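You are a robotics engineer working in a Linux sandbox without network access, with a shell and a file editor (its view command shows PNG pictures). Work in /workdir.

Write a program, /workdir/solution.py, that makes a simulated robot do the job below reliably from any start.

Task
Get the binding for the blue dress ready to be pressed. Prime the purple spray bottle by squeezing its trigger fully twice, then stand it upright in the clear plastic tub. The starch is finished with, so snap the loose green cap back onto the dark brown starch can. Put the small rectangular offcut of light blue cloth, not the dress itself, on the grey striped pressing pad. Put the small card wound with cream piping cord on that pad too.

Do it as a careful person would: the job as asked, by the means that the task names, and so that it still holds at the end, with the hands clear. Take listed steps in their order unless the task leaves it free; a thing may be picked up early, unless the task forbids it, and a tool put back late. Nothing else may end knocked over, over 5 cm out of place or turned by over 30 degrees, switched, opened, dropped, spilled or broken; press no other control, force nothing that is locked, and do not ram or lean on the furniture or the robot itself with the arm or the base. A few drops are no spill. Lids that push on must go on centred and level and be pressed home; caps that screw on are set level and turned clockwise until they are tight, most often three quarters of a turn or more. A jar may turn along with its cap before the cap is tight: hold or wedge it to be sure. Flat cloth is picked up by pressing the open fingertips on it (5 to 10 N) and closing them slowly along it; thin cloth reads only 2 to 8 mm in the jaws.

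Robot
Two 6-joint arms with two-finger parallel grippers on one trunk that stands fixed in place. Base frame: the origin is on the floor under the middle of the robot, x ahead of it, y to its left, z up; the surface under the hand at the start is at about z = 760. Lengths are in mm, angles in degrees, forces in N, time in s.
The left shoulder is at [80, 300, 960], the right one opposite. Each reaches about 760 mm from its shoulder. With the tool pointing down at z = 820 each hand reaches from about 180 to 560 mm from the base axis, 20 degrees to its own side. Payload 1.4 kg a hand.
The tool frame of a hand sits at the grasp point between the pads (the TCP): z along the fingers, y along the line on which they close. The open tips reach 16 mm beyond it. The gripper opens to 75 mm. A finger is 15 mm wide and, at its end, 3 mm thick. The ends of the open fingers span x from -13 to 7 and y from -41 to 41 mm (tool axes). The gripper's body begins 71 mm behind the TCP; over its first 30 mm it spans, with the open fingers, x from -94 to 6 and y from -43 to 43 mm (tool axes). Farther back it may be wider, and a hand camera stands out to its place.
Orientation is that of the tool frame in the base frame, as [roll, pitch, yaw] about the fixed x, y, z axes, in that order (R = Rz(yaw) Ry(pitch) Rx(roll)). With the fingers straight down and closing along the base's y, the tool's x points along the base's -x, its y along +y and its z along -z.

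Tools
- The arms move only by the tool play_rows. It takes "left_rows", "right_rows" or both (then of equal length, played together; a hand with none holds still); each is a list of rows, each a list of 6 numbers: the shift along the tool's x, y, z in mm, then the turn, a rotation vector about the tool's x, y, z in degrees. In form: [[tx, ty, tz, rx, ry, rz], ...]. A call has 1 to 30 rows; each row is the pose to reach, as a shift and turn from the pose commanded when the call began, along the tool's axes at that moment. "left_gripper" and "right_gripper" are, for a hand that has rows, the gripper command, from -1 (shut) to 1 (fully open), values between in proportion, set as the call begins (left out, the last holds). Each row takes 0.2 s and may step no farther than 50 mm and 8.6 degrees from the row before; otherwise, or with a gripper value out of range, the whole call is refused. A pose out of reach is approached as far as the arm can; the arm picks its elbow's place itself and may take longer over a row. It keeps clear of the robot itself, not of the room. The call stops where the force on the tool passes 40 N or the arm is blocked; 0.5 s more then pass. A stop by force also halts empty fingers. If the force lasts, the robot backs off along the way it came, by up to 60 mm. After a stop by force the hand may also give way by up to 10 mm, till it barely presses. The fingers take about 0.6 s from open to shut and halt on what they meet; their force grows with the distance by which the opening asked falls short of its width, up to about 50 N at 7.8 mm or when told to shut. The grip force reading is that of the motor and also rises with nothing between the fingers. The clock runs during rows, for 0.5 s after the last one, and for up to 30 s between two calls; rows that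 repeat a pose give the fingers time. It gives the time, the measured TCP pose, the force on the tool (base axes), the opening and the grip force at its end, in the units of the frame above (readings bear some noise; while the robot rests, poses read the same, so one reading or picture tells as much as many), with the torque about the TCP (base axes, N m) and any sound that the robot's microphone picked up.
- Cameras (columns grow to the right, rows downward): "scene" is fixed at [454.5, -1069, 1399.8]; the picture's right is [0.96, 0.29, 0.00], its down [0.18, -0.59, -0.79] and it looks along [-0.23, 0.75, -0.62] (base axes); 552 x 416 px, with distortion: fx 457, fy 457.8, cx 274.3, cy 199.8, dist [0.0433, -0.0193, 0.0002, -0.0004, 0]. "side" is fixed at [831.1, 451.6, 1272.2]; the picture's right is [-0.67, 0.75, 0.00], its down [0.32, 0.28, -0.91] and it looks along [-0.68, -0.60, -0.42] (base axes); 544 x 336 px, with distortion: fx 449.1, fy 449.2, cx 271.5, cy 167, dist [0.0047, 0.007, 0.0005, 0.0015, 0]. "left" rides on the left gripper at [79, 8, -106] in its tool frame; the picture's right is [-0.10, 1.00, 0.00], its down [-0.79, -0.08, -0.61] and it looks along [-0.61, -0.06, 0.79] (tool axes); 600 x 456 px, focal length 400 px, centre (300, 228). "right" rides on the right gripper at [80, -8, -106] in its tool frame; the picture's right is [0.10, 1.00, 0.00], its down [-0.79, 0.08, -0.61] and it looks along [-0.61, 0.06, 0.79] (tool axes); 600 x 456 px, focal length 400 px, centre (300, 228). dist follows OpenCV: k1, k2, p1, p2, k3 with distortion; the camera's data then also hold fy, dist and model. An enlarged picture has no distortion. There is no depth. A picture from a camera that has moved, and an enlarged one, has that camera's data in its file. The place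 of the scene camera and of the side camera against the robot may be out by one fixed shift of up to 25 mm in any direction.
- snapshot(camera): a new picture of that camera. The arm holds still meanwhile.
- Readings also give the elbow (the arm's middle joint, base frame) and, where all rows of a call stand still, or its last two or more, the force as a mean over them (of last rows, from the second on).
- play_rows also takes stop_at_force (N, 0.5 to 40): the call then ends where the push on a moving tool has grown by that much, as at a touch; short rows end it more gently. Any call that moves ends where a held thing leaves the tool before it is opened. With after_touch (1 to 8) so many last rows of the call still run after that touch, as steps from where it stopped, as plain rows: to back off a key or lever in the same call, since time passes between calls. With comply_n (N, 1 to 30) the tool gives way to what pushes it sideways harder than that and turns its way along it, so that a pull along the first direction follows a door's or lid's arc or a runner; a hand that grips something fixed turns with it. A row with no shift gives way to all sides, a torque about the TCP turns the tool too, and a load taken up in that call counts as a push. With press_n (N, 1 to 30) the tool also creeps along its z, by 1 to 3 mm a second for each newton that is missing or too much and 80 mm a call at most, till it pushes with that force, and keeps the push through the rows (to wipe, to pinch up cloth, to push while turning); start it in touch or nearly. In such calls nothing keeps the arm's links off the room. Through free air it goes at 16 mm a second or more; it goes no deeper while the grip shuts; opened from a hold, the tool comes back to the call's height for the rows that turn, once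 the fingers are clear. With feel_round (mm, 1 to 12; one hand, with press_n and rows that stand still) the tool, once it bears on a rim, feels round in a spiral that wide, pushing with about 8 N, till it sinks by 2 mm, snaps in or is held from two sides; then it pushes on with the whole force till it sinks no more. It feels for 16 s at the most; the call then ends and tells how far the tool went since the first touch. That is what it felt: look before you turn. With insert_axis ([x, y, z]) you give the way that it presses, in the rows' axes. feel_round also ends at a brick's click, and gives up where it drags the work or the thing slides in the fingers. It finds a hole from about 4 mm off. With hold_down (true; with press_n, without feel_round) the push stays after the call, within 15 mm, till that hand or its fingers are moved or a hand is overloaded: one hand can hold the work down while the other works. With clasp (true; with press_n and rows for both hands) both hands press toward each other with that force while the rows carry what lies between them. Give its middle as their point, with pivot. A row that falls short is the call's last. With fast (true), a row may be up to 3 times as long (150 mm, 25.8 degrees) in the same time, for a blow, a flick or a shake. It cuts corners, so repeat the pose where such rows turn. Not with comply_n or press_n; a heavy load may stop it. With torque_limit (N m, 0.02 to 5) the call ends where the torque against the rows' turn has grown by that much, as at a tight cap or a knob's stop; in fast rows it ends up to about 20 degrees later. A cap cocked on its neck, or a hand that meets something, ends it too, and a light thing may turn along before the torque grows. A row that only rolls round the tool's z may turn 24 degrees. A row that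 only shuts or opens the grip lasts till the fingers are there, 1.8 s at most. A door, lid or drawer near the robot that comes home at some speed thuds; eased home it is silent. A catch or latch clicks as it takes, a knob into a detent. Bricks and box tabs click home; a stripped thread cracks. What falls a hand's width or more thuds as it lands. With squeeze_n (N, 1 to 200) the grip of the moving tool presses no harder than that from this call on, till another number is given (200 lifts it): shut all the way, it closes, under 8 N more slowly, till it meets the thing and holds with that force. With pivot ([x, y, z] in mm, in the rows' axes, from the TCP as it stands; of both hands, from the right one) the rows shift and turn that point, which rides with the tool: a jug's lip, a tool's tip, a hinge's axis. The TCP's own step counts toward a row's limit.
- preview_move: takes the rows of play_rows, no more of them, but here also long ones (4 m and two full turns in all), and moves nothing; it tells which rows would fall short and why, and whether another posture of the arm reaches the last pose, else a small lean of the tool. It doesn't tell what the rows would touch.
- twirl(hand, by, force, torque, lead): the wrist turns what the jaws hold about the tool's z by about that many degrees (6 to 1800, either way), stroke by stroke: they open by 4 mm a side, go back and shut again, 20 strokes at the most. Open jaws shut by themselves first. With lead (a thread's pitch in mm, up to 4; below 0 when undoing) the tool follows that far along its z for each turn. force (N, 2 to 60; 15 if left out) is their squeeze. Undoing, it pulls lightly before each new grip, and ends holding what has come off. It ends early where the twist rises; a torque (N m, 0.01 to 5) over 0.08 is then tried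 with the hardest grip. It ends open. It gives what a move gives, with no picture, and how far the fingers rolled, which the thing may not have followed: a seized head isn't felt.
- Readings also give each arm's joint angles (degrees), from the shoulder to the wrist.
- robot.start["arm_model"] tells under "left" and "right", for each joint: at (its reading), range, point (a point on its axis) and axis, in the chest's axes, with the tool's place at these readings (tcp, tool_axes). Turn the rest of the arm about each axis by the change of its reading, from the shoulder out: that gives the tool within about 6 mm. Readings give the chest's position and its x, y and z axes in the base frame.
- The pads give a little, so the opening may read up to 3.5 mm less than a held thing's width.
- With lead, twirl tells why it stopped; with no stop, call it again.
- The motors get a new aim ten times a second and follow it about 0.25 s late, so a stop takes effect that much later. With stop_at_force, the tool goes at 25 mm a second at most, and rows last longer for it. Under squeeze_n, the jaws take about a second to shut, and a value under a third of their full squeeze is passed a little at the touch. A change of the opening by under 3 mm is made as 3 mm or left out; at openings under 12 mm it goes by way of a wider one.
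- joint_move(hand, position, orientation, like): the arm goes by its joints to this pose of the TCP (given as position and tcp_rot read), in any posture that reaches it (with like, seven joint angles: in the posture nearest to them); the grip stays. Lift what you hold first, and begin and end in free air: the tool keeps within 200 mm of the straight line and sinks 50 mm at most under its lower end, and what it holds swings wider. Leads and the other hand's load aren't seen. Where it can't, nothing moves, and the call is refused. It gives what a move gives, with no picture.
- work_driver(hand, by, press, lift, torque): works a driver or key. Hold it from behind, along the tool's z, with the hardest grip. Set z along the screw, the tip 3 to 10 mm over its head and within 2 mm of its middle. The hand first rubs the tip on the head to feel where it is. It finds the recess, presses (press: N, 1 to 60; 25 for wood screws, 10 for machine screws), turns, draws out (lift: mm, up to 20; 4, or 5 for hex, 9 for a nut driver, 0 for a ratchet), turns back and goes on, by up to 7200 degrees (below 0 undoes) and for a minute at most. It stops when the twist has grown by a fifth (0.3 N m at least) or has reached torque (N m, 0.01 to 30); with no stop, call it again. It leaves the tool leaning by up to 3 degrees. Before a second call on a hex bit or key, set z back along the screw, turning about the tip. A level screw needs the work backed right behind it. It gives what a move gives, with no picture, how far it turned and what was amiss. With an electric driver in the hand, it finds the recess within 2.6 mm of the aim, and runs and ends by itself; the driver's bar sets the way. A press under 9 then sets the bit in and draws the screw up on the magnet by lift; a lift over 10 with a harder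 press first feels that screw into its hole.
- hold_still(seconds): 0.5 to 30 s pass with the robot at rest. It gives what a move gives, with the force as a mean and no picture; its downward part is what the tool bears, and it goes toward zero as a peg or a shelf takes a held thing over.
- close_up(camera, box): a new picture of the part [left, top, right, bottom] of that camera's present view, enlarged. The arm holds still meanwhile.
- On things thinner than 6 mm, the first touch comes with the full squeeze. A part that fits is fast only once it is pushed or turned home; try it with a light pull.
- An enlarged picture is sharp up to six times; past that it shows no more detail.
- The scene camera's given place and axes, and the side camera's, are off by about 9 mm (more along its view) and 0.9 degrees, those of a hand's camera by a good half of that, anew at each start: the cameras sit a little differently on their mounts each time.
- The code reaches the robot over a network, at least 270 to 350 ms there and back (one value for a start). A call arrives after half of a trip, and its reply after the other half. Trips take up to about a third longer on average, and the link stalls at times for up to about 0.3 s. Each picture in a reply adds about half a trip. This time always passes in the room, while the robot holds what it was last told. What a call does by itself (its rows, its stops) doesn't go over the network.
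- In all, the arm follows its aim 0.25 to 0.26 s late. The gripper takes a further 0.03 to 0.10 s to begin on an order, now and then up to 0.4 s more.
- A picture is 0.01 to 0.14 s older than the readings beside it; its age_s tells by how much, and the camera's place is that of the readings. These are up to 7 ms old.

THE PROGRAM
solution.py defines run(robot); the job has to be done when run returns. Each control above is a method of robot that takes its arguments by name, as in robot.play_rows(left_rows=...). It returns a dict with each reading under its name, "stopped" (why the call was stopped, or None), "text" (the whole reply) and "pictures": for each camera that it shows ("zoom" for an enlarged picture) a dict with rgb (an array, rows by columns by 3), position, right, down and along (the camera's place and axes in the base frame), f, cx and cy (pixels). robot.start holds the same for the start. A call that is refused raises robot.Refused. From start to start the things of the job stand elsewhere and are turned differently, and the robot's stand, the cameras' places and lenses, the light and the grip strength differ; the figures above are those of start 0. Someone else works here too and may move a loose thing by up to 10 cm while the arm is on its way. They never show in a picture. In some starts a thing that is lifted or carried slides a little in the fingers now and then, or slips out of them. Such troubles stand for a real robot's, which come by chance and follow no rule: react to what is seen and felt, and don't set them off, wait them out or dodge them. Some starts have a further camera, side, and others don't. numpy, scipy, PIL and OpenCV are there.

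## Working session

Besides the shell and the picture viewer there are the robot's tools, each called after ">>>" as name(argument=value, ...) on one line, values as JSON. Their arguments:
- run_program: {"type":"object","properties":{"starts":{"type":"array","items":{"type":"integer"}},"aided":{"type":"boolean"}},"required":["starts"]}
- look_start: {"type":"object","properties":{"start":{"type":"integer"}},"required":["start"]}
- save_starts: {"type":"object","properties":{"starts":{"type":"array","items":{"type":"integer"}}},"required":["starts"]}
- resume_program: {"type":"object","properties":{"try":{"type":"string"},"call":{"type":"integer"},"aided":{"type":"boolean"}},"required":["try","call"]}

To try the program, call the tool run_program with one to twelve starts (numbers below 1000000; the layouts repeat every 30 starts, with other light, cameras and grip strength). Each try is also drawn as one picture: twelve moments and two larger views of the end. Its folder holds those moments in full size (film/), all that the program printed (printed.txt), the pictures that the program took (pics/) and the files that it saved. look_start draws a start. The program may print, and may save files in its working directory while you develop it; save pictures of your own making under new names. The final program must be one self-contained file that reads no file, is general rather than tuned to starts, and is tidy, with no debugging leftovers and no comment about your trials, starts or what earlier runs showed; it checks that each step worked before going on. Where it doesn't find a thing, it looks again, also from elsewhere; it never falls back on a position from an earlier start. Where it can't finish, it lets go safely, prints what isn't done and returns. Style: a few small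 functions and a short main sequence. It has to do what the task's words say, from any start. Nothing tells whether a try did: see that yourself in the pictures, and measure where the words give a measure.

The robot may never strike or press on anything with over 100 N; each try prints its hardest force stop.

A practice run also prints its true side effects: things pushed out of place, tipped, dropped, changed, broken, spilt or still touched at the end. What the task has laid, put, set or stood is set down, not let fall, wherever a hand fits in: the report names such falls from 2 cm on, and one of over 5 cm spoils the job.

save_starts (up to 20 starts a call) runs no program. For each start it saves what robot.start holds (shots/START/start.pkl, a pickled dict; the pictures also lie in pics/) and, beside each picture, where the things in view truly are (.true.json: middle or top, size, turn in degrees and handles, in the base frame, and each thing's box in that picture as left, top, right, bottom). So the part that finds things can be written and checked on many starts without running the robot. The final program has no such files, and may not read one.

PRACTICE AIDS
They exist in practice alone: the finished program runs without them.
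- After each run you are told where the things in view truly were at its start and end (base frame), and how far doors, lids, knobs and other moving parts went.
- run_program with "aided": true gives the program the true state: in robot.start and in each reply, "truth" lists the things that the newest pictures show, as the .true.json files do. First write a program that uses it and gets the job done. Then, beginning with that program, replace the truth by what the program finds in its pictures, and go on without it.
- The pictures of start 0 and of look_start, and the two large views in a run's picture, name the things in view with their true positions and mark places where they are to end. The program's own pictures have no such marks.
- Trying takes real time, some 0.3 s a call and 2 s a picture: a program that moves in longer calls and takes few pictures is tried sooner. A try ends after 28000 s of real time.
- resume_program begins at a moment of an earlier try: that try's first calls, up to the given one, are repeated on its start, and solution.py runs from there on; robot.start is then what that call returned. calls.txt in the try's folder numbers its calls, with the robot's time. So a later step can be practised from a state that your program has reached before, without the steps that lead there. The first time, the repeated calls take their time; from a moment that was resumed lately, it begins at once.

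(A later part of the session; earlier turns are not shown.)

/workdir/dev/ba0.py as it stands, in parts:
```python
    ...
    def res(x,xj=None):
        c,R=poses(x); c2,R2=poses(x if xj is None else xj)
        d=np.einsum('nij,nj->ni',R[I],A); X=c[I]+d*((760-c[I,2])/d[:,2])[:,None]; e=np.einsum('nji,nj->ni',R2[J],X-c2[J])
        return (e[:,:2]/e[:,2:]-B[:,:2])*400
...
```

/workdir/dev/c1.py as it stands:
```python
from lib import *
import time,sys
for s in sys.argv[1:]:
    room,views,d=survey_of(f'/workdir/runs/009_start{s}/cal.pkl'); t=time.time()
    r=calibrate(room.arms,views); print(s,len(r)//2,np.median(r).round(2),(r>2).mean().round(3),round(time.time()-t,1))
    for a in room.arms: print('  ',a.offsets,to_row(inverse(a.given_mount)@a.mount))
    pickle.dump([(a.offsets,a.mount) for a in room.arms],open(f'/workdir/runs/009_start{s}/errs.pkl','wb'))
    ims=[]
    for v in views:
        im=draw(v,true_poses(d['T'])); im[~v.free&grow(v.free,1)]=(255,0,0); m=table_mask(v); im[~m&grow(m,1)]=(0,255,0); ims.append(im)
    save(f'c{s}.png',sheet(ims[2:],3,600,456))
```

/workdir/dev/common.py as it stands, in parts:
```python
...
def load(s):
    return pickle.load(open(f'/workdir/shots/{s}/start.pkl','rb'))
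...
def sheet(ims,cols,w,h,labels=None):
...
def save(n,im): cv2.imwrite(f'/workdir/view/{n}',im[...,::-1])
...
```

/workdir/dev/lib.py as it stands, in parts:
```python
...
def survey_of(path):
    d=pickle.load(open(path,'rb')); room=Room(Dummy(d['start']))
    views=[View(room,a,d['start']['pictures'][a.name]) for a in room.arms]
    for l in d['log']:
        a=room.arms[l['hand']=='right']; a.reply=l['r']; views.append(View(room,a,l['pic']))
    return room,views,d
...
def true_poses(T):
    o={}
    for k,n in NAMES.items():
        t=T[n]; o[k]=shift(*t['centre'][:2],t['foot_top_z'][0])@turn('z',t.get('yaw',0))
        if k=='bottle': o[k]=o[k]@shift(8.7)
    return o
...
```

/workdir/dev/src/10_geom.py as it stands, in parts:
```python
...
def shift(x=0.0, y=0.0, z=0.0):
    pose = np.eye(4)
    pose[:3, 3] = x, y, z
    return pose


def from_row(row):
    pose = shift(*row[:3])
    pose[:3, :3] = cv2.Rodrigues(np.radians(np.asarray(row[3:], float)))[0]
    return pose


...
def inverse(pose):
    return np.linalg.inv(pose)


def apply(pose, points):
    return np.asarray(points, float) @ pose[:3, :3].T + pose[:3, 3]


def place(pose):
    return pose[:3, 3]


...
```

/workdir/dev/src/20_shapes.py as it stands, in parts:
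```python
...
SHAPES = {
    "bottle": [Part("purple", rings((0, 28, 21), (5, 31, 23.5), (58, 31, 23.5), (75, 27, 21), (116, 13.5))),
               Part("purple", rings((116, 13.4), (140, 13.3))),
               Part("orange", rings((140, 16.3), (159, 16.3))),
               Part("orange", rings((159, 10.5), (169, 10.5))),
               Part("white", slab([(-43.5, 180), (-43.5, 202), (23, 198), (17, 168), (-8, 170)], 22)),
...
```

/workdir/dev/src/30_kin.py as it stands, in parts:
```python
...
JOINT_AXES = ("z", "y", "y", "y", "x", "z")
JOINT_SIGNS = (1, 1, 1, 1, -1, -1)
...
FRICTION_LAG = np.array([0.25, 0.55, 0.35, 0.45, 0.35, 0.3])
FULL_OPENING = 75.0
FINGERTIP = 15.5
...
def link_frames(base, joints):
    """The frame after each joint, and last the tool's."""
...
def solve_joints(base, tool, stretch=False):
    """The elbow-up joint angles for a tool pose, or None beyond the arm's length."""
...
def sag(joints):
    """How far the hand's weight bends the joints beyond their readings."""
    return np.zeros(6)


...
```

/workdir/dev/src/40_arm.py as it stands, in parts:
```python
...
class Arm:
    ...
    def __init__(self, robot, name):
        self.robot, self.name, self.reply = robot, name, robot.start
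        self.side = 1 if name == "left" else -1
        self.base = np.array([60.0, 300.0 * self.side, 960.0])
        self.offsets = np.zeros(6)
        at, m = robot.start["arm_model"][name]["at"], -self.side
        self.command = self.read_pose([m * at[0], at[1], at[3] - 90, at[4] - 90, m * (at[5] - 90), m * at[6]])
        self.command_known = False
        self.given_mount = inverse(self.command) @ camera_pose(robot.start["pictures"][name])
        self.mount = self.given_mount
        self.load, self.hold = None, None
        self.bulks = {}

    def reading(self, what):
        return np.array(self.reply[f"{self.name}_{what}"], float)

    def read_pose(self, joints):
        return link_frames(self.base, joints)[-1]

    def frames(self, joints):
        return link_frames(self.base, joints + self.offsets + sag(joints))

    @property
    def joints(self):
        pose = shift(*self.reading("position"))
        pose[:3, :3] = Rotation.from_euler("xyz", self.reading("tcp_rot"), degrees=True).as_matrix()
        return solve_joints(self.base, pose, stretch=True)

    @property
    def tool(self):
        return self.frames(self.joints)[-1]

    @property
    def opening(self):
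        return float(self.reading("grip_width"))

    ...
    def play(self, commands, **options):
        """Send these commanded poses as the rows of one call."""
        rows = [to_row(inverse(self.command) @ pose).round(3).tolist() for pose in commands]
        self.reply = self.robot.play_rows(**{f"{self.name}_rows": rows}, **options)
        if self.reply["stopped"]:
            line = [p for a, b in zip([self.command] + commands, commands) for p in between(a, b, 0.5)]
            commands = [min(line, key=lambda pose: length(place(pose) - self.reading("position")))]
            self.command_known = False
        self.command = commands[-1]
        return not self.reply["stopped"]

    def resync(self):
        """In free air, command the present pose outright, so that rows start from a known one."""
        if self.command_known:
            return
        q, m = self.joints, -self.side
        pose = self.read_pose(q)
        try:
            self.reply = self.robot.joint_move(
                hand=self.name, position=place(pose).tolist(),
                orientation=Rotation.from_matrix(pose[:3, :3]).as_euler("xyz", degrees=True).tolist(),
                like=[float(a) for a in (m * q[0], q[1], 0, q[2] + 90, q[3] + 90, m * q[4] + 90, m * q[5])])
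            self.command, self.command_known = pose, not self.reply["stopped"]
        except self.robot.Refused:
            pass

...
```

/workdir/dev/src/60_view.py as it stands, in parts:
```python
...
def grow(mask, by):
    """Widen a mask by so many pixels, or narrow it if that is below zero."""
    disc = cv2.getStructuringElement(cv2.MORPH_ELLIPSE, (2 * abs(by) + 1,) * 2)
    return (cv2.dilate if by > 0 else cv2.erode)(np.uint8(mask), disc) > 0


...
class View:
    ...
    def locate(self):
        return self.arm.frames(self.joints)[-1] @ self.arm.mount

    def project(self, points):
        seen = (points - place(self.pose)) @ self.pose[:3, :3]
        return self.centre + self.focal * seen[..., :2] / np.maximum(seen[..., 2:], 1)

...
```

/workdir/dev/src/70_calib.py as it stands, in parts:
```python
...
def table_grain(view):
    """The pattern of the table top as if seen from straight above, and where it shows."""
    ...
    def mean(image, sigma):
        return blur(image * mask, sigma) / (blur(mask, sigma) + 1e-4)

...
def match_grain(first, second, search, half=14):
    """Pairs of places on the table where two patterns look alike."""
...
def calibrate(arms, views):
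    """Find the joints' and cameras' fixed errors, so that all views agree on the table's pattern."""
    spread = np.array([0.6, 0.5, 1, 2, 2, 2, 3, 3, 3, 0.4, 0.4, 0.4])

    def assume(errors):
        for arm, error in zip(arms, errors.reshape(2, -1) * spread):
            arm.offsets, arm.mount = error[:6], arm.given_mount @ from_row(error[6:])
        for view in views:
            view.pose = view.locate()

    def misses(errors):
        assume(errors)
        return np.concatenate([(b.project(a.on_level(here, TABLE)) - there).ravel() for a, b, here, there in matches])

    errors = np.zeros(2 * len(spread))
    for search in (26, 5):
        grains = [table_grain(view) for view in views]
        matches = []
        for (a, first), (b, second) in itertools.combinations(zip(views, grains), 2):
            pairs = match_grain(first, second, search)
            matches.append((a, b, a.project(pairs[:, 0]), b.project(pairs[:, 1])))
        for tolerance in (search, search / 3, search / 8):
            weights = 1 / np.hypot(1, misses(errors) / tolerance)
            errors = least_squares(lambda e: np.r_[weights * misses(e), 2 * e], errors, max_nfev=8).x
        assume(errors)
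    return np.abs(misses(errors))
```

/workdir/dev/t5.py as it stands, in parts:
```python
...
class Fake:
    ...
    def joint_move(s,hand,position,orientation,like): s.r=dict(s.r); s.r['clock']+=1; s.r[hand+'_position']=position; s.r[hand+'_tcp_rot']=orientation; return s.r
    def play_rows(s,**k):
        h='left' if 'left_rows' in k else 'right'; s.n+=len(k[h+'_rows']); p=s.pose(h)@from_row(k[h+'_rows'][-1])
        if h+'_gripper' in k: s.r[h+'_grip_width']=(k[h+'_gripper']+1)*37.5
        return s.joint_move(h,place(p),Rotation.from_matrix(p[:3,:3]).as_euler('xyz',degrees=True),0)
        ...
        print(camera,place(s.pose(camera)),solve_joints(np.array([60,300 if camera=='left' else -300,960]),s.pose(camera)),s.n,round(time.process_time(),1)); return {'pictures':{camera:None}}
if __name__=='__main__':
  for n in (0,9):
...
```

View /workdir/view/c9.png

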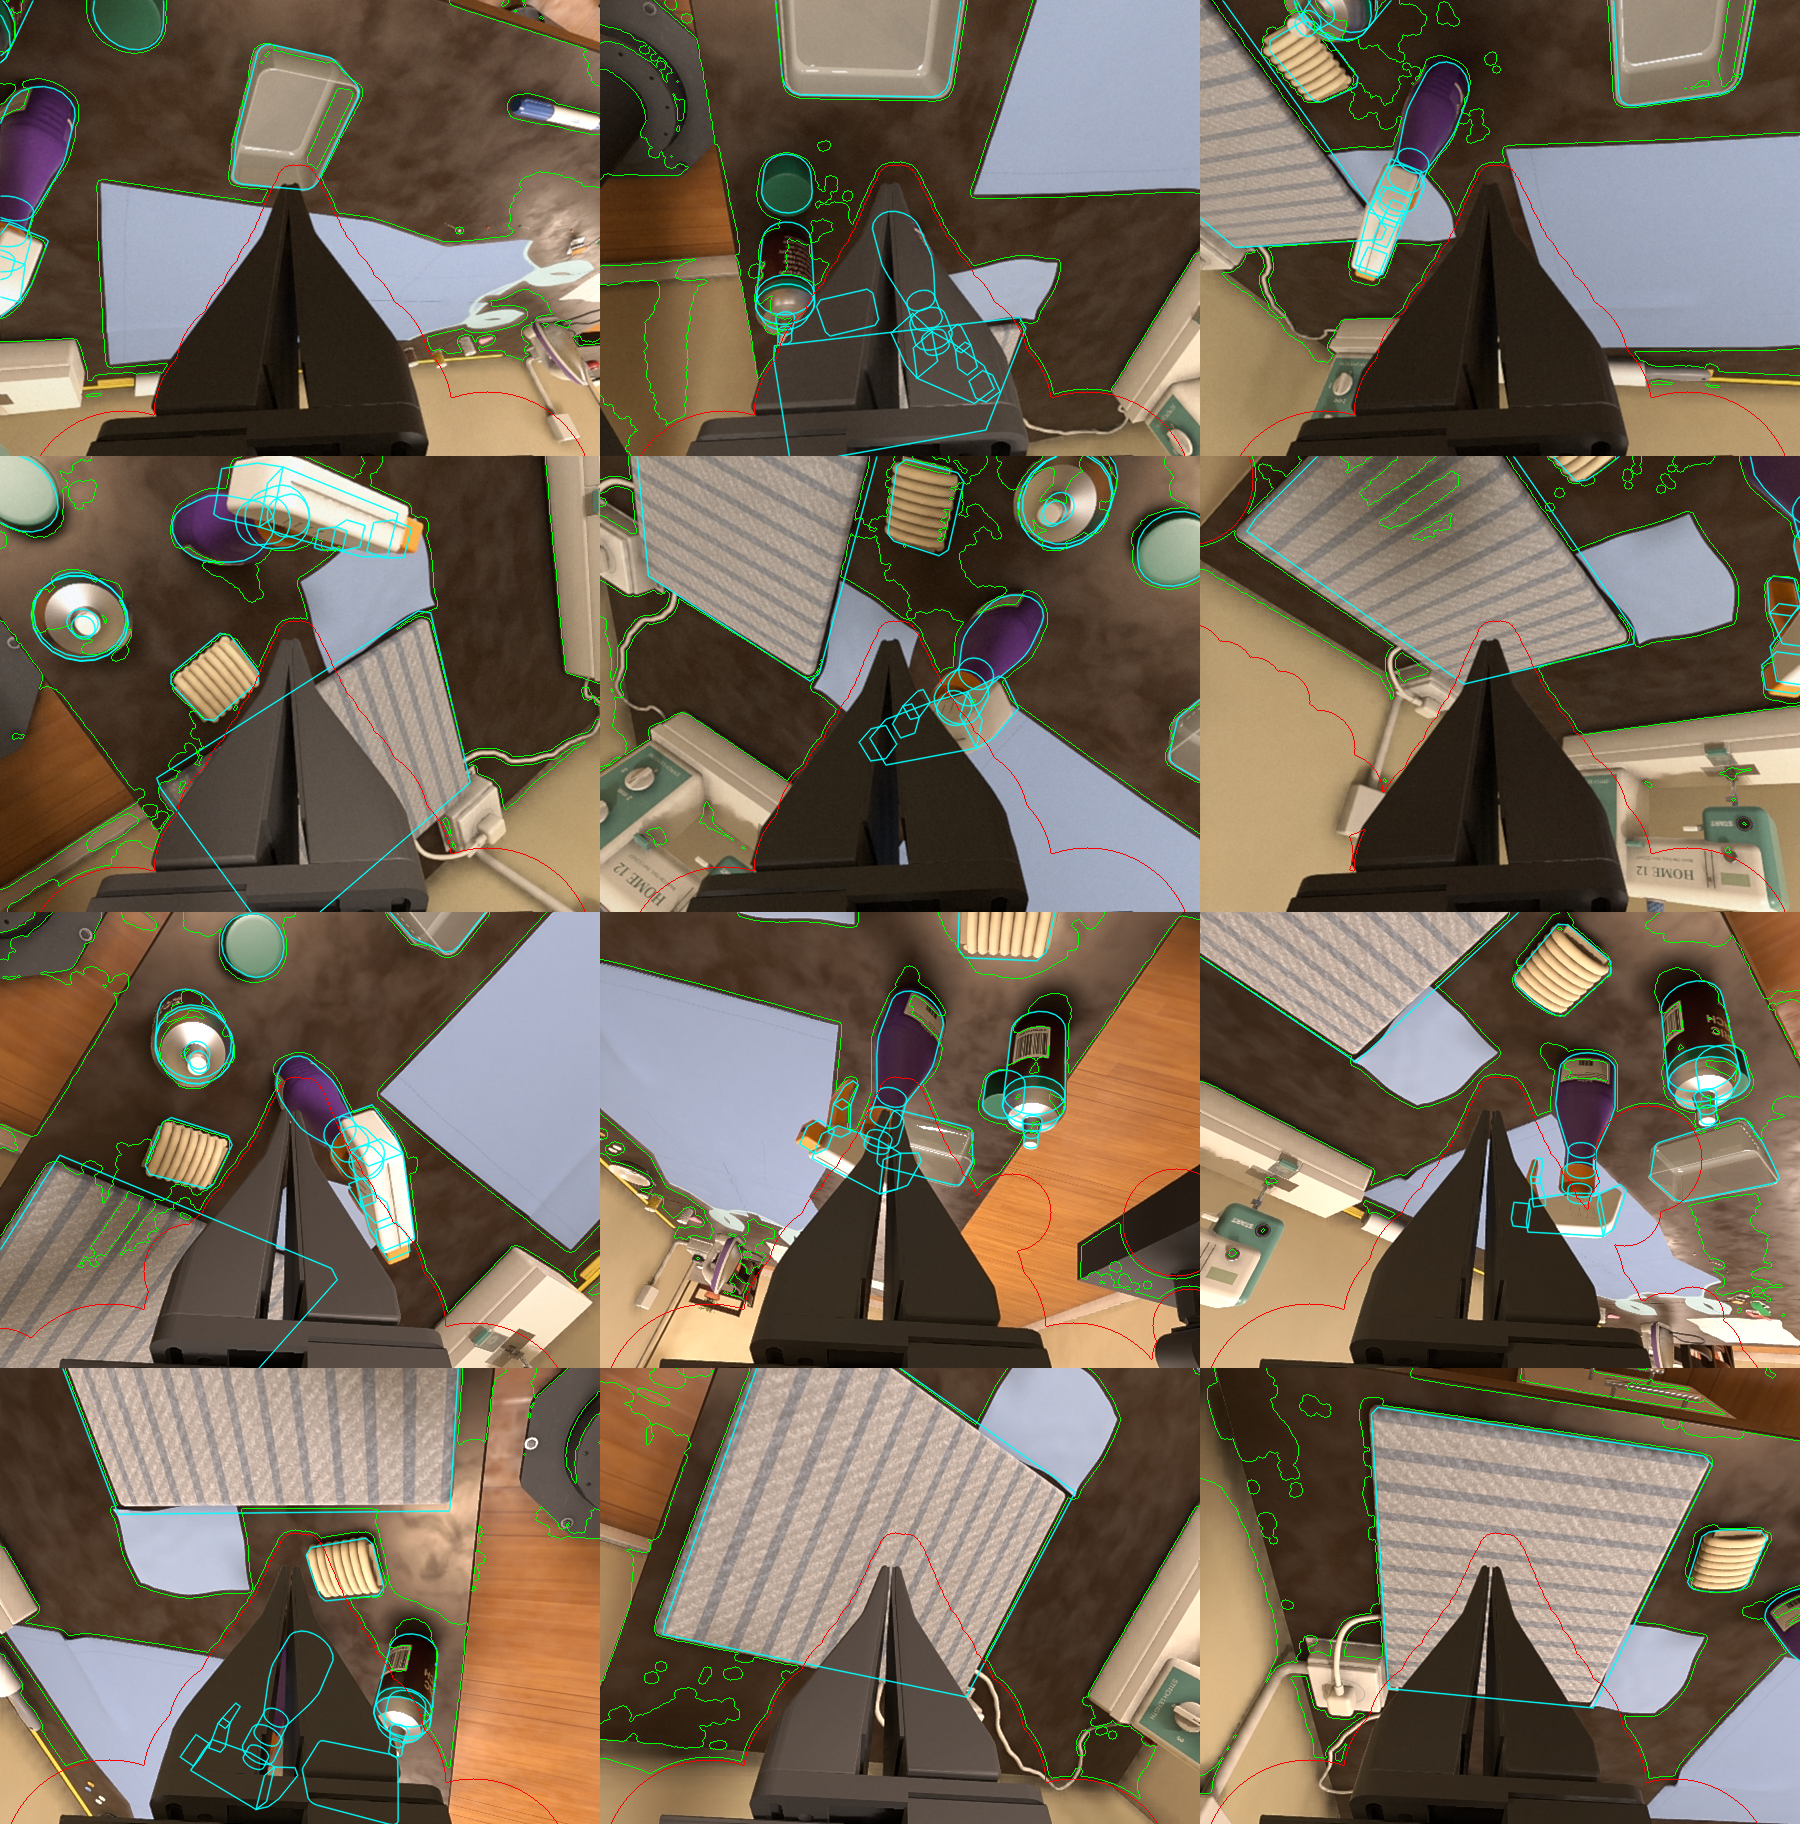

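```bash
cd /workdir/dev && cat > c2.py <<'E'
from lib import *
import sys
out={}
for s in [9,0,13,20,24,27,33,36]:
    room,views,d=survey_of(f'/workdir/runs/009_start{s}/cal.pkl')
    for a,(o,m) in zip(room.arms,pickle.load(open(f'/workdir/runs/009_start{s}/errs.pkl','rb'))): a.offsets,a.mount=o,m
    P=true_poses(d['T'])
    for v in views:
        v.pose=v.locate(); m=np.zeros(v.free.shape,np.uint8)
        for k in P:
            for part in SHAPES[k]:
                X=apply(P[k],part.points)
                if apply(inverse(v.pose),X)[:,2].min()>10: cv2.fillConvexPoly(m,np.int32(cv2.convexHull(np.float32(v.project(X)))),1)
        v.free&=~grow(m,8)
    g=[table_grain(v) for v in views]; M=[]
    for i,j in itertools.combinations(range(len(views)),2):
        p=match_grain(g[i],g[j],7)
        if len(p): M.append((i,j,views[i].project(p[:,0]),views[j].project(p[:,1])))
    out[s]=dict(M=M,V=[(int(v.arm.name=='right'),v.joints,v.arm.given_mount,v.focal) for v in views])
pickle.dump(out,open('m.pkl','wb'))
E
python c2.py; cat > c3.py <<'E'
from lib import *
D=pickle.load(open('m.pkl','rb'))
def grav(q):
    f=link_frames((0,0,0),q); P=[place(x) for x in f]
    A=[s*x[:3,'xyz'.index(a)] for x,a,s in zip(f,JOINT_AXES,JOINT_SIGNS)]; z=f[-1][:3,2]
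    C=[(1.47,(P[1]+P[2])/2,1),(.98,(P[2]+P[3])/2,2),(.47,apply(f[3],(45,0,-45)),3),(.4,P[4]+z*5,4),(.75,P[4]+z*75,5)]
    return np.array([sum(A[j]@np.cross(c-P[j],[0,0,-9.81e-3*m]) for m,c,k in C if k>=j) for j in range(6)])
spread=np.array([0.6,0.5,1,2,2,2,3,3,3,.4,.4,.4])
def fit(s,feat):
    V=D[s]['V'];M=D[s]['M']
    I=np.concatenate([[m[0]]*len(m[2]) for m in M]);J=np.concatenate([[m[1]]*len(m[2]) for m in M]);A=np.vstack([m[2] for m in M]);B=np.vstack([m[3] for m in M])
    H=np.array([v[0] for v in V]); F={'tau':[grav(v[1])*[0,.2,.2,.6,.6,0] for v in V],'lin':[v[1]/60 for v in V],'gs':[np.tanh(grav(v[1])/.03)*.3 for v in V]}
    last={};F['dir']=[]
    for v in V: F['dir'].append(.2*np.sign(v[1]-last.get(v[0],v[1]))); last[v[0]]=v[1]
    n=12+6*len(feat)
    def res(x):
        x=x.reshape(2,n); T=[]
        for k,(h,q,m,f) in enumerate(V):
            dq=x[h,:6]*spread[:6]+sum(x[h,12+6*i:18+6*i]*F[ft][k] for i,ft in enumerate(feat) if ft in F)
            T.append(link_frames((60,300-600*h,960),q+dq)[-1]@m@from_row(x[h,6:12]*spread[6:]))
            if 'base' in feat: i=feat.index('base'); T[-1]=shift(60,300-600*h,960)@from_row(x[h,12+6*i:18+6*i]*[2,2,2,.3,.3,0])@shift(-60,600*h-300,-960)@T[-1]
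        T=np.array(T)
        K=x[:,12+6*feat.index('lens'):][:,:6] if 'lens' in feat else np.zeros((2,6))
        def ray(p,h):
            u=(p-[299.5,227.5]-K[h,1:3]*3)/(399.9*(1+.02*K[h,:1])); return u*(1+.03*K[h,3:4]*(u**2).sum(1,keepdims=True))
        d=np.einsum('nij,nj->ni',T[I,:3,:3],np.c_[ray(A,H[I]),np.ones(len(A))]); X=T[I,:3,3]+d*((760-T[I,2,3])/d[:,2])[:,None]
        e=np.einsum('nji,nj->ni',T[J,:3,:3],X-T[J,:3,3]); return ((e[:,:2]/e[:,2:]-ray(B,H[J]))*400).ravel()
    x=np.zeros(2*n)
    for tol in (30,3,1,.7):
        w=1/np.hypot(1,res(x)/tol); x=least_squares(lambda e:np.r_[w*res(e),1*e],x,max_nfev=6).x
    r=np.abs(res(x)); return np.median(r),(r>1.5).mean(),x.reshape(2,n)
if __name__=='__main__':
  for feat in ([],['tau'],['lens'],['gs'],['dir'],['lin'],['base'],['tau','lens']):
    R=[fit(s,feat) for s in D]; print(feat,np.array([r[0] for r in R]),np.array([r[1] for r in R]))
    X=np.vstack([r[2] for r in R]); print('   mean',X.mean(0)); print('   std ',X.std(0))
E
python c3.py
```

```text
[] [0.88 0.6  0.42 0.98 0.92 0.78 0.53 0.55] [0.3  0.15 0.07 0.31 0.3  0.25 0.11 0.14]
   mean [-1.23  0.86 -1.04  1.09  0.04 -0.02 -0.23 -1.19 -0.26 -1.34 -0.    0.08]
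   std  [1.69 1.53 1.71 1.1  0.62 1.16 0.98 1.08 1.63 0.98 0.83 0.85]
['tau'] [0.61 0.5  0.35 0.75 0.69 0.58 0.44 0.45] [0.12 0.08 0.05 0.2  0.17 0.13 0.08 0.09]
   mean [-1.39 -3.43  0.91  0.27  0.02  0.02  0.01 -0.41  0.22 -0.53 -0.05 -0.03 -0.    0.46  0.31  0.96  0.45  0.  ]
   std  [1.69 2.48 1.99 1.06 0.58 1.23 0.95 0.96 1.29 0.86 0.75 0.68 0.   0.3  1.18 1.09 1.35 0.  ]
['lens'] [0.84 0.49 0.42 0.8  0.79 0.73 0.51 0.51] [0.26 0.1  0.06 0.23 0.28 0.23 0.09 0.12]
   mean [-1.23  0.96 -1.03  1.05  0.04 -0.02 -0.22 -1.15  1.03 -0.95 -0.02  0.06 -0.42 -0.01 -0.38  0.05  0.   -0.  ]
   std  [1.64 1.5  1.53 1.08 0.62 1.17 1.1  1.26 2.9  1.28 0.9  0.9  0.78 0.8  1.81 0.27 0.   0.  ]
['gs'] [0.76 0.55 0.41 0.87 0.75 0.73 0.53 0.57] [0.24 0.09 0.07 0.27 0.23 0.24 0.11 0.14]
   mean [-1.31  0.65 -1.06  1.08  0.03 -0.05 -0.15 -1.28 -0.2  -1.37 -0.08 -0.02  0.    0.39 -0.32  0.4   0.04 -0.  ]
   std  [1.78 1.28 1.8  1.08 0.6  1.19 0.89 1.17 1.92 0.91 0.74 0.73 0.   0.77 0.54 0.96 0.58 0.  ]
['dir'] [0.42 0.36 0.31 0.53 0.41 0.49 0.38 0.43] [0.07 0.04 0.02 0.13 0.06 0.12 0.04 0.09]
   mean [-1.54  1.43 -0.67  0.74  0.02 -0.04 -0.23 -0.71 -0.43 -1.24  0.07  0.14 -0.93  0.07 -0.06 -0.17 -0.39 -0.2 ]
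   std  [1.7  2.19 2.17 1.05 0.63 1.25 0.77 0.83 1.85 0.84 0.85 0.79 0.37 0.89 0.72 0.44 0.7  0.36]
['lin'] [0.51 0.4  0.32 0.62 0.61 0.48 0.41 0.38] [0.09 0.05 0.04 0.13 0.13 0.1  0.05 0.04]
   mean [-1.56 -0.83  1.51 -0.11  0.02  0.06 -0.12  0.04  0.07 -0.61  0.02  0.08 -0.52 -0.41 -1.02 -1.08 -0.17  0.06]
   std  [1.64 1.25 1.57 1.14 0.6  1.24 1.12 1.1  1.71 0.89 0.81 0.78 0.31 0.9  0.76 1.28 0.74 0.14]
['base'] [0.59 0.5  0.33 0.62 0.76 0.54 0.45 0.42] [0.15 0.11 0.05 0.13 0.18 0.12 0.07 0.04]
   mean [-1.06  0.29  0.12  0.39  0.06  0.04 -0.31 -0.14 -0.8  -0.26  0.12  0.22  0.   -0.    0.15 -0.13 -2.25 -0.  ]
   std  [1.19 0.85 0.88 1.07 0.63 1.23 1.06 0.92 1.6  0.7  0.75 0.77 0.93 1.49 1.58 1.66 1.55 0.  ]
['tau', 'lens'] [0.54 0.43 0.32 0.68 0.65 0.56 0.38 0.43] [0.09 0.05 0.03 0.15 0.14 0.09 0.06 0.08]
   mean [-1.43 -3.18  0.63  0.39  0.01 -0.01 -0.01 -0.71  0.65 -0.26 -0.    0.   -0.    0.42  0.31  1.05  0.85 -0.   -0.05  0.07 -0.35 -0.02 -0.   -0.  ]
   std  [1.67 2.43 1.95 1.06 0.59 1.21 1.09 1.05 1.8  1.3  0.67 0.65 0.   0.33 1.44 1.3  1.1  0.   0.69 0.72 1.46 0.22 0.   0.  ]
```

```bash
cd /workdir/dev && cat > c4.py <<'E'
from c3 import *
for feat in (['dir','tau'],['dir','gs'],['dir','lens'],['dir','lin'],['dir','base'],['dir','tau','gs'],['dir','tau','lens'],['dir','tau','lin']):
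    R=[fit(s,feat) for s in D]; print(feat,np.array([r[0] for r in R]),np.array([r[1] for r in R]))
    X=np.vstack([r[2] for r in R]); print('   mean',X.mean(0)); print('   std ',X.std(0))
    if feat==['dir','tau']: print(X)
E
python c4.py; python - <<'E'
import sys; sys.path.insert(0,'/workdir/dev')
from c3 import *
for v in D[9]['V']: print(v[0],v[1],grav(v[1]))
E
```

```text
['dir', 'tau'] [0.34 0.32 0.26 0.35 0.35 0.35 0.3  0.37] [0.03 0.02 0.01 0.04 0.04 0.03 0.02 0.04]
   mean [-1.46 -1.38  0.75  0.05 -0.04  0.01 -0.17 -0.01 -0.32 -0.79 -0.18 -0.07 -0.9  -0.19 -0.08  0.01 -0.74 -0.02  0.    0.33  0.26  0.92 -0.95 -0.  ]
   std  [1.59 1.37 0.97 1.06 0.62 1.26 0.74 1.   1.41 0.81 0.75 0.59 0.26 0.39 0.75 0.39 0.64 0.36 0.   0.37 1.07 1.17 1.97 0.  ]
[[-3.45 -2.37  0.16 -0.99 -0.51 -1.04  0.66 -0.42  1.49 -0.98  0.83  0.14 -1.48  0.17  0.76 -0.26 -0.64  0.49 -0.    0.68  0.22  0.41 -0.04  0.  ]
 [-2.07 -2.55  3.62 -1.92 -0.25  1.88  1.16 -0.35 -4.2  -1.43 -1.29 -0.9  -1.04 -0.69 -1.84  0.24 -0.56  0.5  -0.   -0.24  2.3   1.07 -1.81  0.  ]
 [-2.26 -0.71  0.68 -0.8   1.28 -0.55 -0.87 -1.48  0.77 -0.65  0.11  0.25 -0.41 -0.04 -0.23  0.    0.21  0.44 -0.    0.25  0.18  1.42  0.16  0.  ]
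 [-3.96  0.82  0.24  1.18 -0.24 -0.64 -1.32 -0.15 -0.13 -0.64  0.46  0.67 -0.55  0.27 -0.37 -0.27 -1.07 -0.36  0.   -0.54  1.72  2.73 -1.92  0.  ]
 [-0.9  -1.77  0.94  0.06 -0.57 -1.04  0.49  1.85  0.58 -0.6  -0.44 -0.76 -0.82 -0.23  0.23  0.63 -0.26 -0.8   0.    0.08  0.89  0.06  0.08 -0.  ]
 [-0.87 -0.04 -0.23  1.33 -0.62 -1.01 -1.01  0.29 -0.21 -1.84 -1.8  -1.28 -0.96 -0.07  0.95 -0.15 -0.74  0.16 -0.    0.81 -0.25  0.09 -3.52  0.  ]
 [-0.1  -3.85  0.95 -0.58 -0.23  1.27  0.59  0.67 -0.03 -0.72 -0.33 -0.14 -1.34 -0.09  0.27  0.21 -0.81  0.25  0.    0.5   1.3   0.99 -0.38 -0.  ]
 [ 1.19 -1.23  0.48 -0.04  0.46  0.46  0.12  0.4  -0.21 -1.71 -0.71 -0.48 -1.01 -1.17 -0.49 -0.32 -2.34  0.21  0.    0.54 -0.01 -0.56 -6.19  0.  ]
 [-2.2  -2.77  1.35 -0.23 -0.71 -1.14 -0.98  0.78 -1.31 -1.22 -0.73 -0.5  -0.9  -0.78 -0.56 -0.46 -0.47 -0.13 -0.    0.44  0.78 -0.25 -1.63 -0.  ]
 [-1.39 -1.39  2.    1.65  0.03  0.05 -0.08  0.43 -0.13  1.5  -0.05  0.   -0.76 -0.12  0.43  0.6  -0.95 -0.27  0.    0.45 -1.3   1.74 -0.24  0.  ]
 [-3.82 -0.57 -0.36 -1.91 -0.17 -0.87 -0.34  0.9  -1.94 -0.23  0.27  0.11 -0.94 -0.09 -0.5   0.63 -0.54 -0.03  0.    0.26  1.13  1.92 -1.16 -0.  ]
 [-3.04 -1.44  0.44  0.86  0.43  1.95 -0.03  1.29  1.22  0.2  -0.09  0.41 -1.   -0.21 -0.46  0.29 -2.12  0.13  0.    0.17  0.69  2.74 -1.97  0.  ]
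 [ 0.08  0.86  0.3   0.24 -0.42 -0.65 -0.   -1.37 -0.16 -0.89  0.26  0.02 -0.69  0.23 -0.93 -0.6  -0.04  0.05  0.   -0.08 -1.02  2.57  0.36  0.  ]
 [ 1.    0.21 -0.48  0.2   0.81 -1.8  -1.29 -0.15  1.58 -1.1   0.98  0.76 -0.82 -0.45  0.03 -0.26 -0.46 -0.11  0.    0.45  0.01 -0.19 -1.05  0.  ]
 [ 0.16 -3.42  0.75  0.43  0.9   0.96 -0.44 -1.47 -1.48 -1.87 -0.91 -0.32 -0.63  0.13  1.39  0.24 -0.49 -0.35  0.    0.77 -0.66 -1.07  1.33 -0.  ]
 [-1.76 -1.79  1.2   1.28 -0.87  2.37  0.61 -1.43 -0.96 -0.51  0.61  0.87 -1.    0.07 -0.02 -0.32 -0.49 -0.47  0.    0.69 -1.77  1.02  2.8   0.  ]]
['dir', 'gs'] [0.39 0.36 0.3  0.52 0.41 0.41 0.38 0.41] [0.07 0.04 0.02 0.14 0.06 0.07 0.04 0.07]
   mean [-1.63  1.25 -0.98  0.86  0.01 -0.01 -0.2  -0.92 -0.31 -1.33  0.05  0.11 -0.96  0.04 -0.03 -0.21 -0.09 -0.08 -0.    0.75 -0.29  0.26  0.27  0.  ]
   std  [1.85 1.61 1.62 0.92 0.63 1.24 0.75 0.94 1.47 0.88 0.86 0.75 0.43 0.77 0.59 0.42 1.11 0.36 0.   0.96 0.48 0.54 0.84 0.  ]
['dir', 'lens'] [0.38 0.35 0.28 0.44 0.42 0.41 0.34 0.41] [0.07 0.03 0.01 0.08 0.06 0.09 0.05 0.06]
   mean [-1.66  1.5  -0.66  0.72 -0.   -0.04 -0.26 -0.94  0.4  -0.8  -0.03  0.07 -0.93 -0.02  0.03 -0.18 -0.42 -0.12 -0.28 -0.1  -0.64  0.02  0.   -0.  ]
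   std  [1.61 1.9  1.75 0.95 0.61 1.23 0.92 0.89 2.22 0.83 0.81 0.78 0.38 0.73 0.65 0.44 0.66 0.43 0.39 0.53 1.08 0.24 0.   0.  ]
['dir', 'lin'] [0.29 0.32 0.23 0.31 0.33 0.3  0.31 0.29] [0.03 0.02 0.01 0.04 0.03 0.02 0.03 0.01]
   mean [-1.41 -0.44  1.22 -0.   -0.02  0.04 -0.24  0.14 -0.57 -0.85 -0.06  0.05 -0.93 -0.1   0.09  0.   -0.77 -0.2  -0.03  0.12 -0.51 -0.54  0.42  0.1 ]
   std  [1.48 1.1  1.22 1.   0.63 1.27 0.77 0.91 1.44 0.83 0.71 0.59 0.37 0.38 0.43 0.43 0.51 0.46 0.26 0.74 0.58 1.08 0.72 0.18]
['dir', 'base'] [0.26 0.33 0.27 0.33 0.32 0.33 0.28 0.27] [0.02 0.03 0.01 0.03 0.02 0.02 0.02 0.01]
   mean [-1.25  1.22  0.14  0.29  0.02 -0.02 -0.25 -0.03 -0.77 -0.51  0.05  0.12 -0.68  0.01 -0.02 -0.04 -0.3  -0.22 -0.   -0.   -0.37 -0.08 -2.44  0.  ]
   std  [1.12 1.11 1.22 1.05 0.62 1.27 0.76 0.75 1.8  0.62 0.59 0.52 0.27 0.68 0.59 0.21 0.42 0.25 1.   1.16 1.04 1.39 1.39 0.  ]
['dir', 'tau', 'gs'] [0.28 0.32 0.26 0.33 0.33 0.33 0.29 0.35] [0.03 0.02 0.01 0.04 0.03 0.02 0.02 0.03]
   mean [-1.43 -1.14  0.38  0.25 -0.03 -0.   -0.16 -0.19 -0.12 -0.81 -0.15 -0.06 -0.81 -0.23  0.02 -0.08 -0.22  0.02 -0.    0.41  0.21  0.73 -1.47 -0.    0.   -0.68  0.11  0.08  0.53  0.  ]
   std  [1.59 1.12 0.55 0.92 0.62 1.23 0.76 1.05 1.09 0.78 0.7  0.54 0.24 0.34 0.5  0.33 1.09 0.39 0.   0.34 0.68 0.98 1.76 0.   0.   0.67 0.16 0.23 0.83 0.  ]
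['dir', 'tau', 'lens'] [0.32 0.29 0.24 0.33 0.34 0.34 0.29 0.34] [0.03 0.01 0.   0.03 0.03 0.03 0.02 0.03]
   mean [-1.56 -1.43  0.54  0.15 -0.05  0.01 -0.19 -0.41 -0.24 -0.52 -0.18 -0.07 -0.91 -0.16 -0.   -0.02 -0.74 -0.03 -0.    0.34  0.26  0.92 -0.55  0.    0.08 -0.04 -0.44  0.01  0.    0.  ]
   std  [1.54 1.25 0.81 0.95 0.61 1.24 0.85 1.04 1.36 0.83 0.68 0.57 0.26 0.41 0.73 0.44 0.6  0.39 0.   0.35 0.94 1.22 1.41 0.   0.24 0.37 0.71 0.17 0.   0.  ]
['dir', 'tau', 'lin'] [0.28 0.31 0.23 0.31 0.32 0.29 0.3  0.27] [0.02 0.01 0.01 0.04 0.03 0.02 0.02 0.01]
   mean [-1.24 -0.35  0.56 -0.08 -0.03  0.03 -0.24  0.22 -0.65 -0.81 -0.12  0.01 -0.94 -0.07  0.08 -0.01 -0.8  -0.19  0.   -0.1   0.78  0.33 -0.05  0.   -0.    0.22 -0.48 -0.1   0.44  0.09]
   std  [1.51 0.65 0.68 1.   0.63 1.28 0.76 0.92 1.43 0.8  0.77 0.65 0.35 0.39 0.51 0.42 0.49 0.41 0.   0.44 0.87 1.05 0.28 0.   0.3  0.79 0.63 0.89 0.67 0.15]
0 [-26.89   8.41   1.72 -10.04   0.49 -26.69] [ 0.    6.68  5.42  0.2  -0.   -0.  ]
1 [30.23 14.1  -5.33 -8.91 -0.04 30.03] [ 0.    7.52  5.41  0.21  0.   -0.  ]
0 [-22.25   9.26  -3.92  -7.62 -16.54 -42.54] [ 0.    6.83  5.44  0.27  0.16 -0.  ]
0 [-14.44  17.73 -13.08 -13.63  -5.24  67.19] [ 0.    8.24  5.61  0.46  0.05 -0.  ]
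0 [-11.52  23.87 -27.04  -6.58  10.28  -1.93] [ 0.    8.97  5.47  0.48 -0.1  -0.  ]
0 [-49.97  34.28 -28.94 -19.17 -30.84  58.85] [ 0.   10.6   5.73  0.57  0.28  0.  ]
0 [-21.66  32.21 -32.2  -13.13  23.62 -48.14] [ 0.   10.23  5.63  0.56 -0.22 -0.  ]
0 [-40.85  37.59 -43.45 -16.81   7.85 -10.8 ] [ 0.   11.    5.73  0.81 -0.07 -0.  ]
1 [ 40.11  38.33 -40.14 -16.69 -10.43  92.86] [ 0.   11.09  5.74  0.71  0.1  -0.  ]
1 [ 26.85  35.18 -40.73 -14.21 -13.17 -67.17] [ 0.   10.64  5.66  0.74  0.12 -0.  ]
1 [ 31.13  15.55 -13.17 -22.87   4.   -14.57] [ 0.    8.19  5.88  0.76 -0.04 -0.  ]
1 [ 34.48  15.16  -7.28 -20.47  16.43 -46.57] [ 0.    8.    5.74  0.55 -0.16 -0.  ]
1 [-10.83   9.39   2.5  -22.85 -27.06  52.49] [0.   7.13 5.72 0.5  0.26 0.  ]
1 [ 0.63  9.5  -3.66 -8.65  0.02 -5.77] [ 0.    6.88  5.46  0.29 -0.   -0.  ]
```

```bash
cd /workdir/dev && cat > c5.py <<'E'
from c3 import *
def make(s,feat):
    V=D[s]['V'];M=D[s]['M']
    I=np.concatenate([[m[0]]*len(m[2]) for m in M]);J=np.concatenate([[m[1]]*len(m[2]) for m in M]);A=np.vstack([m[2] for m in M]);B=np.vstack([m[3] for m in M])
    F={'tau':[grav(v[1]) for v in V],'lin':[v[1]/60 for v in V],'gs':[np.tanh(grav(v[1])/.03) for v in V],'const':[np.ones(6)]*len(V)}
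    last={};F['dir']=[]
    for v in V: F['dir'].append(np.sign(v[1]-last.get(v[0],v[1]))); last[v[0]]=v[1]
    def res(z):
        x=z[:24].reshape(2,12); g=dict(zip(feat,z[24:].reshape(-1,6))); T=[]
        for k,(h,q,m,f) in enumerate(V):
            dq=x[h,:6]*spread[:6]+sum(g[ft]*F[ft][k] for ft in feat if ft in F)
            T.append(link_frames((60,300-600*h,960),q+dq)[-1]@m@from_row(x[h,6:12]*spread[6:]))
            if 'base' in g: T[-1]=shift(60,300-600*h,960)@from_row(g['base']*[5,5,5,1,1,0])@shift(-60,600*h-300,-960)@T[-1]
        T=np.array(T); K=g.get('lens',np.zeros(6))
        def ray(p):
            u=(p-[299.5,227.5]-K[1:3]*3)/(399.9*(1+.02*K[:1])); return u*(1+.03*K[3:4]*(u**2).sum(1,keepdims=True))
        d=np.einsum('nij,nj->ni',T[I,:3,:3],np.c_[ray(A),np.ones(len(A))]); X=T[I,:3,3]+d*((760-T[I,2,3])/d[:,2])[:,None]
        e=np.einsum('nji,nj->ni',T[J,:3,:3],X-T[J,:3,3]); return ((e[:,:2]/e[:,2:]-ray(B))*400).ravel()
    return res
for feat in (['dir'],['dir','tau'],['dir','tau','gs'],['dir','base'],['dir','tau','base'],['dir','tau','base','lens'],['dir','lin']):
    R=[make(s,feat) for s in D]; n=6*len(feat); N=24*len(R)+n; z=np.zeros(N)
    for tol in (30,10,3,1,.7,.7,.7):
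        Hs=np.eye(N)*4.; Hs[-n:,-n:]=np.eye(n); b=Hs@z; med=[]
        for k,res in enumerate(R):
            idx=np.r_[24*k:24*k+24,N-n:N]; x=z[idx]; r=res(x); w=1/np.hypot(1,r/tol); med.append(np.median(np.abs(r)))
            Jm=np.array([(res(x+1e-4*e)-r)/1e-4*w for e in np.eye(len(x))]); Hs[np.ix_(idx,idx)]+=Jm@Jm.T; b[idx]+=Jm@(r*w)
        z-=np.linalg.solve(Hs,b)
    print(feat,np.array(med),np.mean(med).round(3)); print(z[-n:].reshape(-1,6)); X=z[:-n].reshape(-1,12)*spread; print(X.mean(0),X.std(0))
E
python c5.py
```

```text
['dir'] [0.77 0.56 0.54 0.67 0.52 0.63 0.48 0.51] 0.586
[[-0.16 -0.02 -0.01 -0.04 -0.06 -0.07]]
[-0.74  0.73 -0.78  1.67  0.07 -0.07 -0.8  -1.97 -1.61 -0.52  0.01  0.05] [0.83 0.47 1.01 2.   1.3  2.33 2.67 2.46 4.03 0.31 0.26 0.28]
['dir', 'tau'] [0.56 0.5  0.42 0.5  0.45 0.46 0.39 0.45] 0.466
[[-0.16 -0.02  0.01 -0.02 -0.09 -0.04]
 [ 0.    0.09  0.    0.23 -0.11  0.  ]]
[-0.73 -0.67  0.32  0.85  0.1  -0.   -0.67 -0.28 -0.34 -0.26  0.02  0.05] [0.84 0.52 0.6  2.   1.27 2.34 2.45 2.47 4.02 0.27 0.25 0.24]
['dir', 'tau', 'gs'] [0.47 0.49 0.37 0.46 0.46 0.45 0.43 0.45] 0.445
[[-0.14 -0.03  0.01 -0.01 -0.05 -0.03]
 [ 0.    0.12 -0.13  0.41 -0.29  0.  ]
 [ 0.   -1.61  2.07  0.85  0.11  0.  ]]
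[-0.75 -0.01  0.03 -0.55  0.07 -0.02 -0.52  0.13  0.35 -0.19  0.    0.02] [0.85 0.47 0.6  2.   1.26 2.4  2.26 2.42 4.03 0.27 0.23 0.21]
['dir', 'base'] [0.59 0.47 0.41 0.5  0.48 0.49 0.41 0.43] 0.472
[[-0.14 -0.02 -0.   -0.03 -0.06 -0.09]
 [ 0.   -0.   -2.07  0.04 -1.34  0.  ]]
[-0.68  1.   -0.78  1.59  0.07 -0.07 -0.93  1.14 -2.1  -0.2   0.01  0.05] [0.78 0.44 0.7  1.87 1.28 2.41 2.68 2.53 4.24 0.32 0.23 0.25]
['dir', 'tau', 'base'] [0.54 0.44 0.35 0.44 0.43 0.43 0.38 0.41] 0.428
[[-0.14 -0.03  0.   -0.01 -0.07 -0.07]
 [ 0.    0.06  0.05  0.27  0.53  0.  ]
 [ 0.    0.   -1.05  0.03 -1.1   0.  ]]
[-0.72 -0.07 -0.1   0.86  0.08 -0.02 -0.73  0.65  0.63 -0.05  0.01  0.04] [0.8  0.42 0.41 1.9  1.26 2.41 2.7  2.6  4.2  0.3  0.24 0.25]
['dir', 'tau', 'base', 'lens'] [0.53 0.44 0.36 0.44 0.42 0.42 0.38 0.4 ] 0.424
[[-0.14 -0.03  0.   -0.01 -0.07 -0.07]
 [ 0.    0.06  0.05  0.33  0.64  0.  ]
 [-0.   -0.   -0.91  0.04 -1.09  0.  ]
 [ 0.09 -0.11 -0.28 -0.02  0.    0.  ]]
[-0.73 -0.11 -0.07  0.83  0.08 -0.02 -0.9  -0.01  0.36  0.04 -0.01  0.03] [0.8  0.41 0.43 1.92 1.25 2.4  2.69 2.53 4.26 0.29 0.24 0.25]
['dir', 'lin'] [0.54 0.56 0.38 0.49 0.46 0.44 0.42 0.42] 0.465
[[-0.15 -0.03  0.01 -0.02 -0.08 -0.09]
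 [-0.18  0.16 -0.57 -0.35 -0.04  0.16]]
[-0.79 -0.16  0.77  0.45  0.11  0.03 -0.72  0.22 -0.07 -0.23  0.02  0.05] [0.85 0.47 0.49 1.99 1.27 2.36 2.6  2.32 4.09 0.28 0.25 0.25]
```

```bash
cd /workdir/dev && python - <<'E'
import re
s=open('src/30_kin.py').read()
s=s.replace('''    """How far the hand's weight bends the joints beyond their readings."""
    return np.zeros(6)''','''    """How far the arm's weight bends the joints beyond their readings."""
    return np.array([0, 0.7, 0, -0.45, 0, 0]) * np.sin(np.radians(np.cumsum(joints) - joints[0]))''')
s=s.replace("FULL_OPENING = 75.0","BACKLASH = np.array([0.15, 0, 0, 0, 0.07, 0.06])\nFULL_OPENING = 75.0")
open('src/30_kin.py','w').write(s)
s=open('src/40_arm.py').read()
s=s.replace("self.offsets = np.zeros(6)\n","self.offsets, self.slack = np.zeros(6), np.zeros(6)\n")
s=s.replace('''    @property
    def joints(self):
        pose = shift(*self.reading("position"))
        pose[:3, :3] = Rotation.from_euler("xyz", self.reading("tcp_rot"), degrees=True).as_matrix()
        return solve_joints(self.base, pose, stretch=True)
''','''    def take_in(self, reply):
        """Note a reply's readings, and on which side of its backlash each joint now stands."""
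        self.reply, before = reply, self.motors
        pose = shift(*self.reading("position"))
        pose[:3, :3] = Rotation.from_euler("xyz", self.reading("tcp_rot"), degrees=True).as_matrix()
        self.motors = solve_joints(self.base, pose, stretch=True)
        self.slack = np.clip(self.slack + before - self.motors, -BACKLASH, BACKLASH)
        self.joints = self.motors + self.slack
        return not reply.get("stopped")
''')
s=s.replace('''        self.command = self.read_pose([m * at[0], at[1], at[3] - 90, at[4] - 90, m * (at[5] - 90), m * at[6]])
''','''        self.motors = np.array([m * at[0], at[1], at[3] - 90, at[4] - 90, m * (at[5] - 90), m * at[6]])
        self.take_in(robot.start)
        self.command = self.read_pose(self.motors)
''')
s=s.replace("self.robot, self.name, self.reply = robot, name, robot.start","self.robot, self.name = robot, name")
s=s.replace('''        self.reply = self.robot.play_rows(**{f"{self.name}_rows": rows}, **options)
        if self.reply["stopped"]:''','''        if not self.take_in(self.robot.play_rows(**{f"{self.name}_rows": rows}, **options)):''')
s=s.replace('''            self.reply = self.robot.joint_move(''','''            reply = self.robot.joint_move(''').replace('''pose, not self.reply["stopped"]''','''pose, self.take_in(reply)''')
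s=s.replace("q, m = self.joints, -self.side","q, m = self.motors, -self.side")
open('src/40_arm.py','w').write(s)
s=open('lib.py').read().replace("a.reply=l['r']","a.take_in(l['r'])"); open('lib.py','w').write(s)
s=open('src/70_calib.py').read().replace("[0.6, 0.5, 1, 2, 2, 2, 3, 3, 3, 0.4, 0.4, 0.4]","[0.5, 0.5, 0.6, 2, 2, 2, 3, 3, 3, 0.3, 0.3, 0.3]").replace("2 * e]","4 * e]"); open('src/70_calib.py','w').write(s)
E
python c1.py 9 0 13 20 24 27 33 36
cat > k1.py <<'E'
from lib import *
import matplotlib
E
python -c "import matplotlib" 
```

```text
9 2088 0.68 0.076 8.1
   [-0.81 -0.92  0.67 -2.05 -0.89 -2.3 ] [ 2.38 -1.16  3.45 -0.31  0.15 -0.01]
   [-0.56 -0.21  0.21  0.61  0.18  3.13] [ 1.38 -3.7  -4.87 -0.07 -0.21 -0.11]
0 872 0.62 0.061 6.9
   [-1.11  0.03  0.64 -1.24  2.87 -0.94] [-3.7  -2.69  1.93 -0.12  0.18  0.21]
   [-1.72  0.19  0.59  4.12 -0.03 -0.69] [-5.75 -0.26  3.13  0.02  0.37  0.43]
13 1488 0.55 0.039 7.7
   [-0.88 -0.88  0.78  1.34 -0.65 -1.9 ] [ 3.2   4.48  3.11 -0.18 -0.16 -0.26]
   [-0.34  0.31  0.04  3.22 -1.08 -1.38] [-4.63  1.58  0.64 -0.58 -0.26 -0.11]
20 2055 0.56 0.057 7.8
   [-0.19 -0.69  0.76 -0.01 -0.35  2.69] [ 1.42  0.55 -0.08 -0.31 -0.16 -0.08]
   [ 0.32 -0.63  0.37  0.36  1.    0.73] [-0.81  0.13  1.18 -0.54 -0.12 -0.05]
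24 1651 0.48 0.028 6.9
   [-1.22 -0.3   0.33  0.85 -1.19 -2.02] [-3.85  0.02 -0.64 -0.33 -0.16 -0.08]
   [-0.94  0.17  0.52  3.62  0.2   0.13] [-0.52  1.02 -2.86  0.4   0.18  0.16]
27 1688 0.54 0.054 6.6
   [-2.18 -0.17  0.05 -2.46 -0.37 -1.89] [-0.45  0.87 -4.66 -0.05  0.12  0.05]
   [-1.97  0.03 -0.13  3.33  0.9   3.5 ] [-1.41  3.12  0.11 -0.28  0.08  0.2 ]
33 1497 0.5 0.035 7.2
   [ 0.02 -0.35 -0.05  0.73 -0.59 -1.45] [ 0.4  -2.61  1.9  -0.15  0.3   0.18]
   [ 0.43 -0.19  0.78 -0.42  1.51 -3.68] [-2.31  0.15  6.4  -0.36  0.26  0.16]
36 1958 0.59 0.06 6.6
   [ 0.3  -0.8   1.28 -0.58  2.32  1.84] [ 1.09  0.27 -8.75 -0.57 -0.36 -0.26]
   [-0.98  0.53  0.05  1.75 -1.93  4.5 ] [ 0.02 -1.55 -8.2  -0.41  0.39  0.43]Traceback (most recent call last):
  File "<string>", line 1, in <module>
    import matplotlib
ModuleNotFoundError: No module named 'matplotlib'
```

```bash
cd /workdir/dev && cat > v2.py <<'E'
from common import *
ims=[];L=[]
for s in [0,13,20,24,27,33,36]:
    d=pickle.load(open(f'/workdir/runs/009_start{s}/cal.pkl','rb'))
    for k in (1,4,7,9): ims.append(d['log'][k]['pic']['rgb']); L.append(s)
save('s.png',sheet(ims,4,380,289,L))
E
python v2.py
```

```text
(no output)
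```

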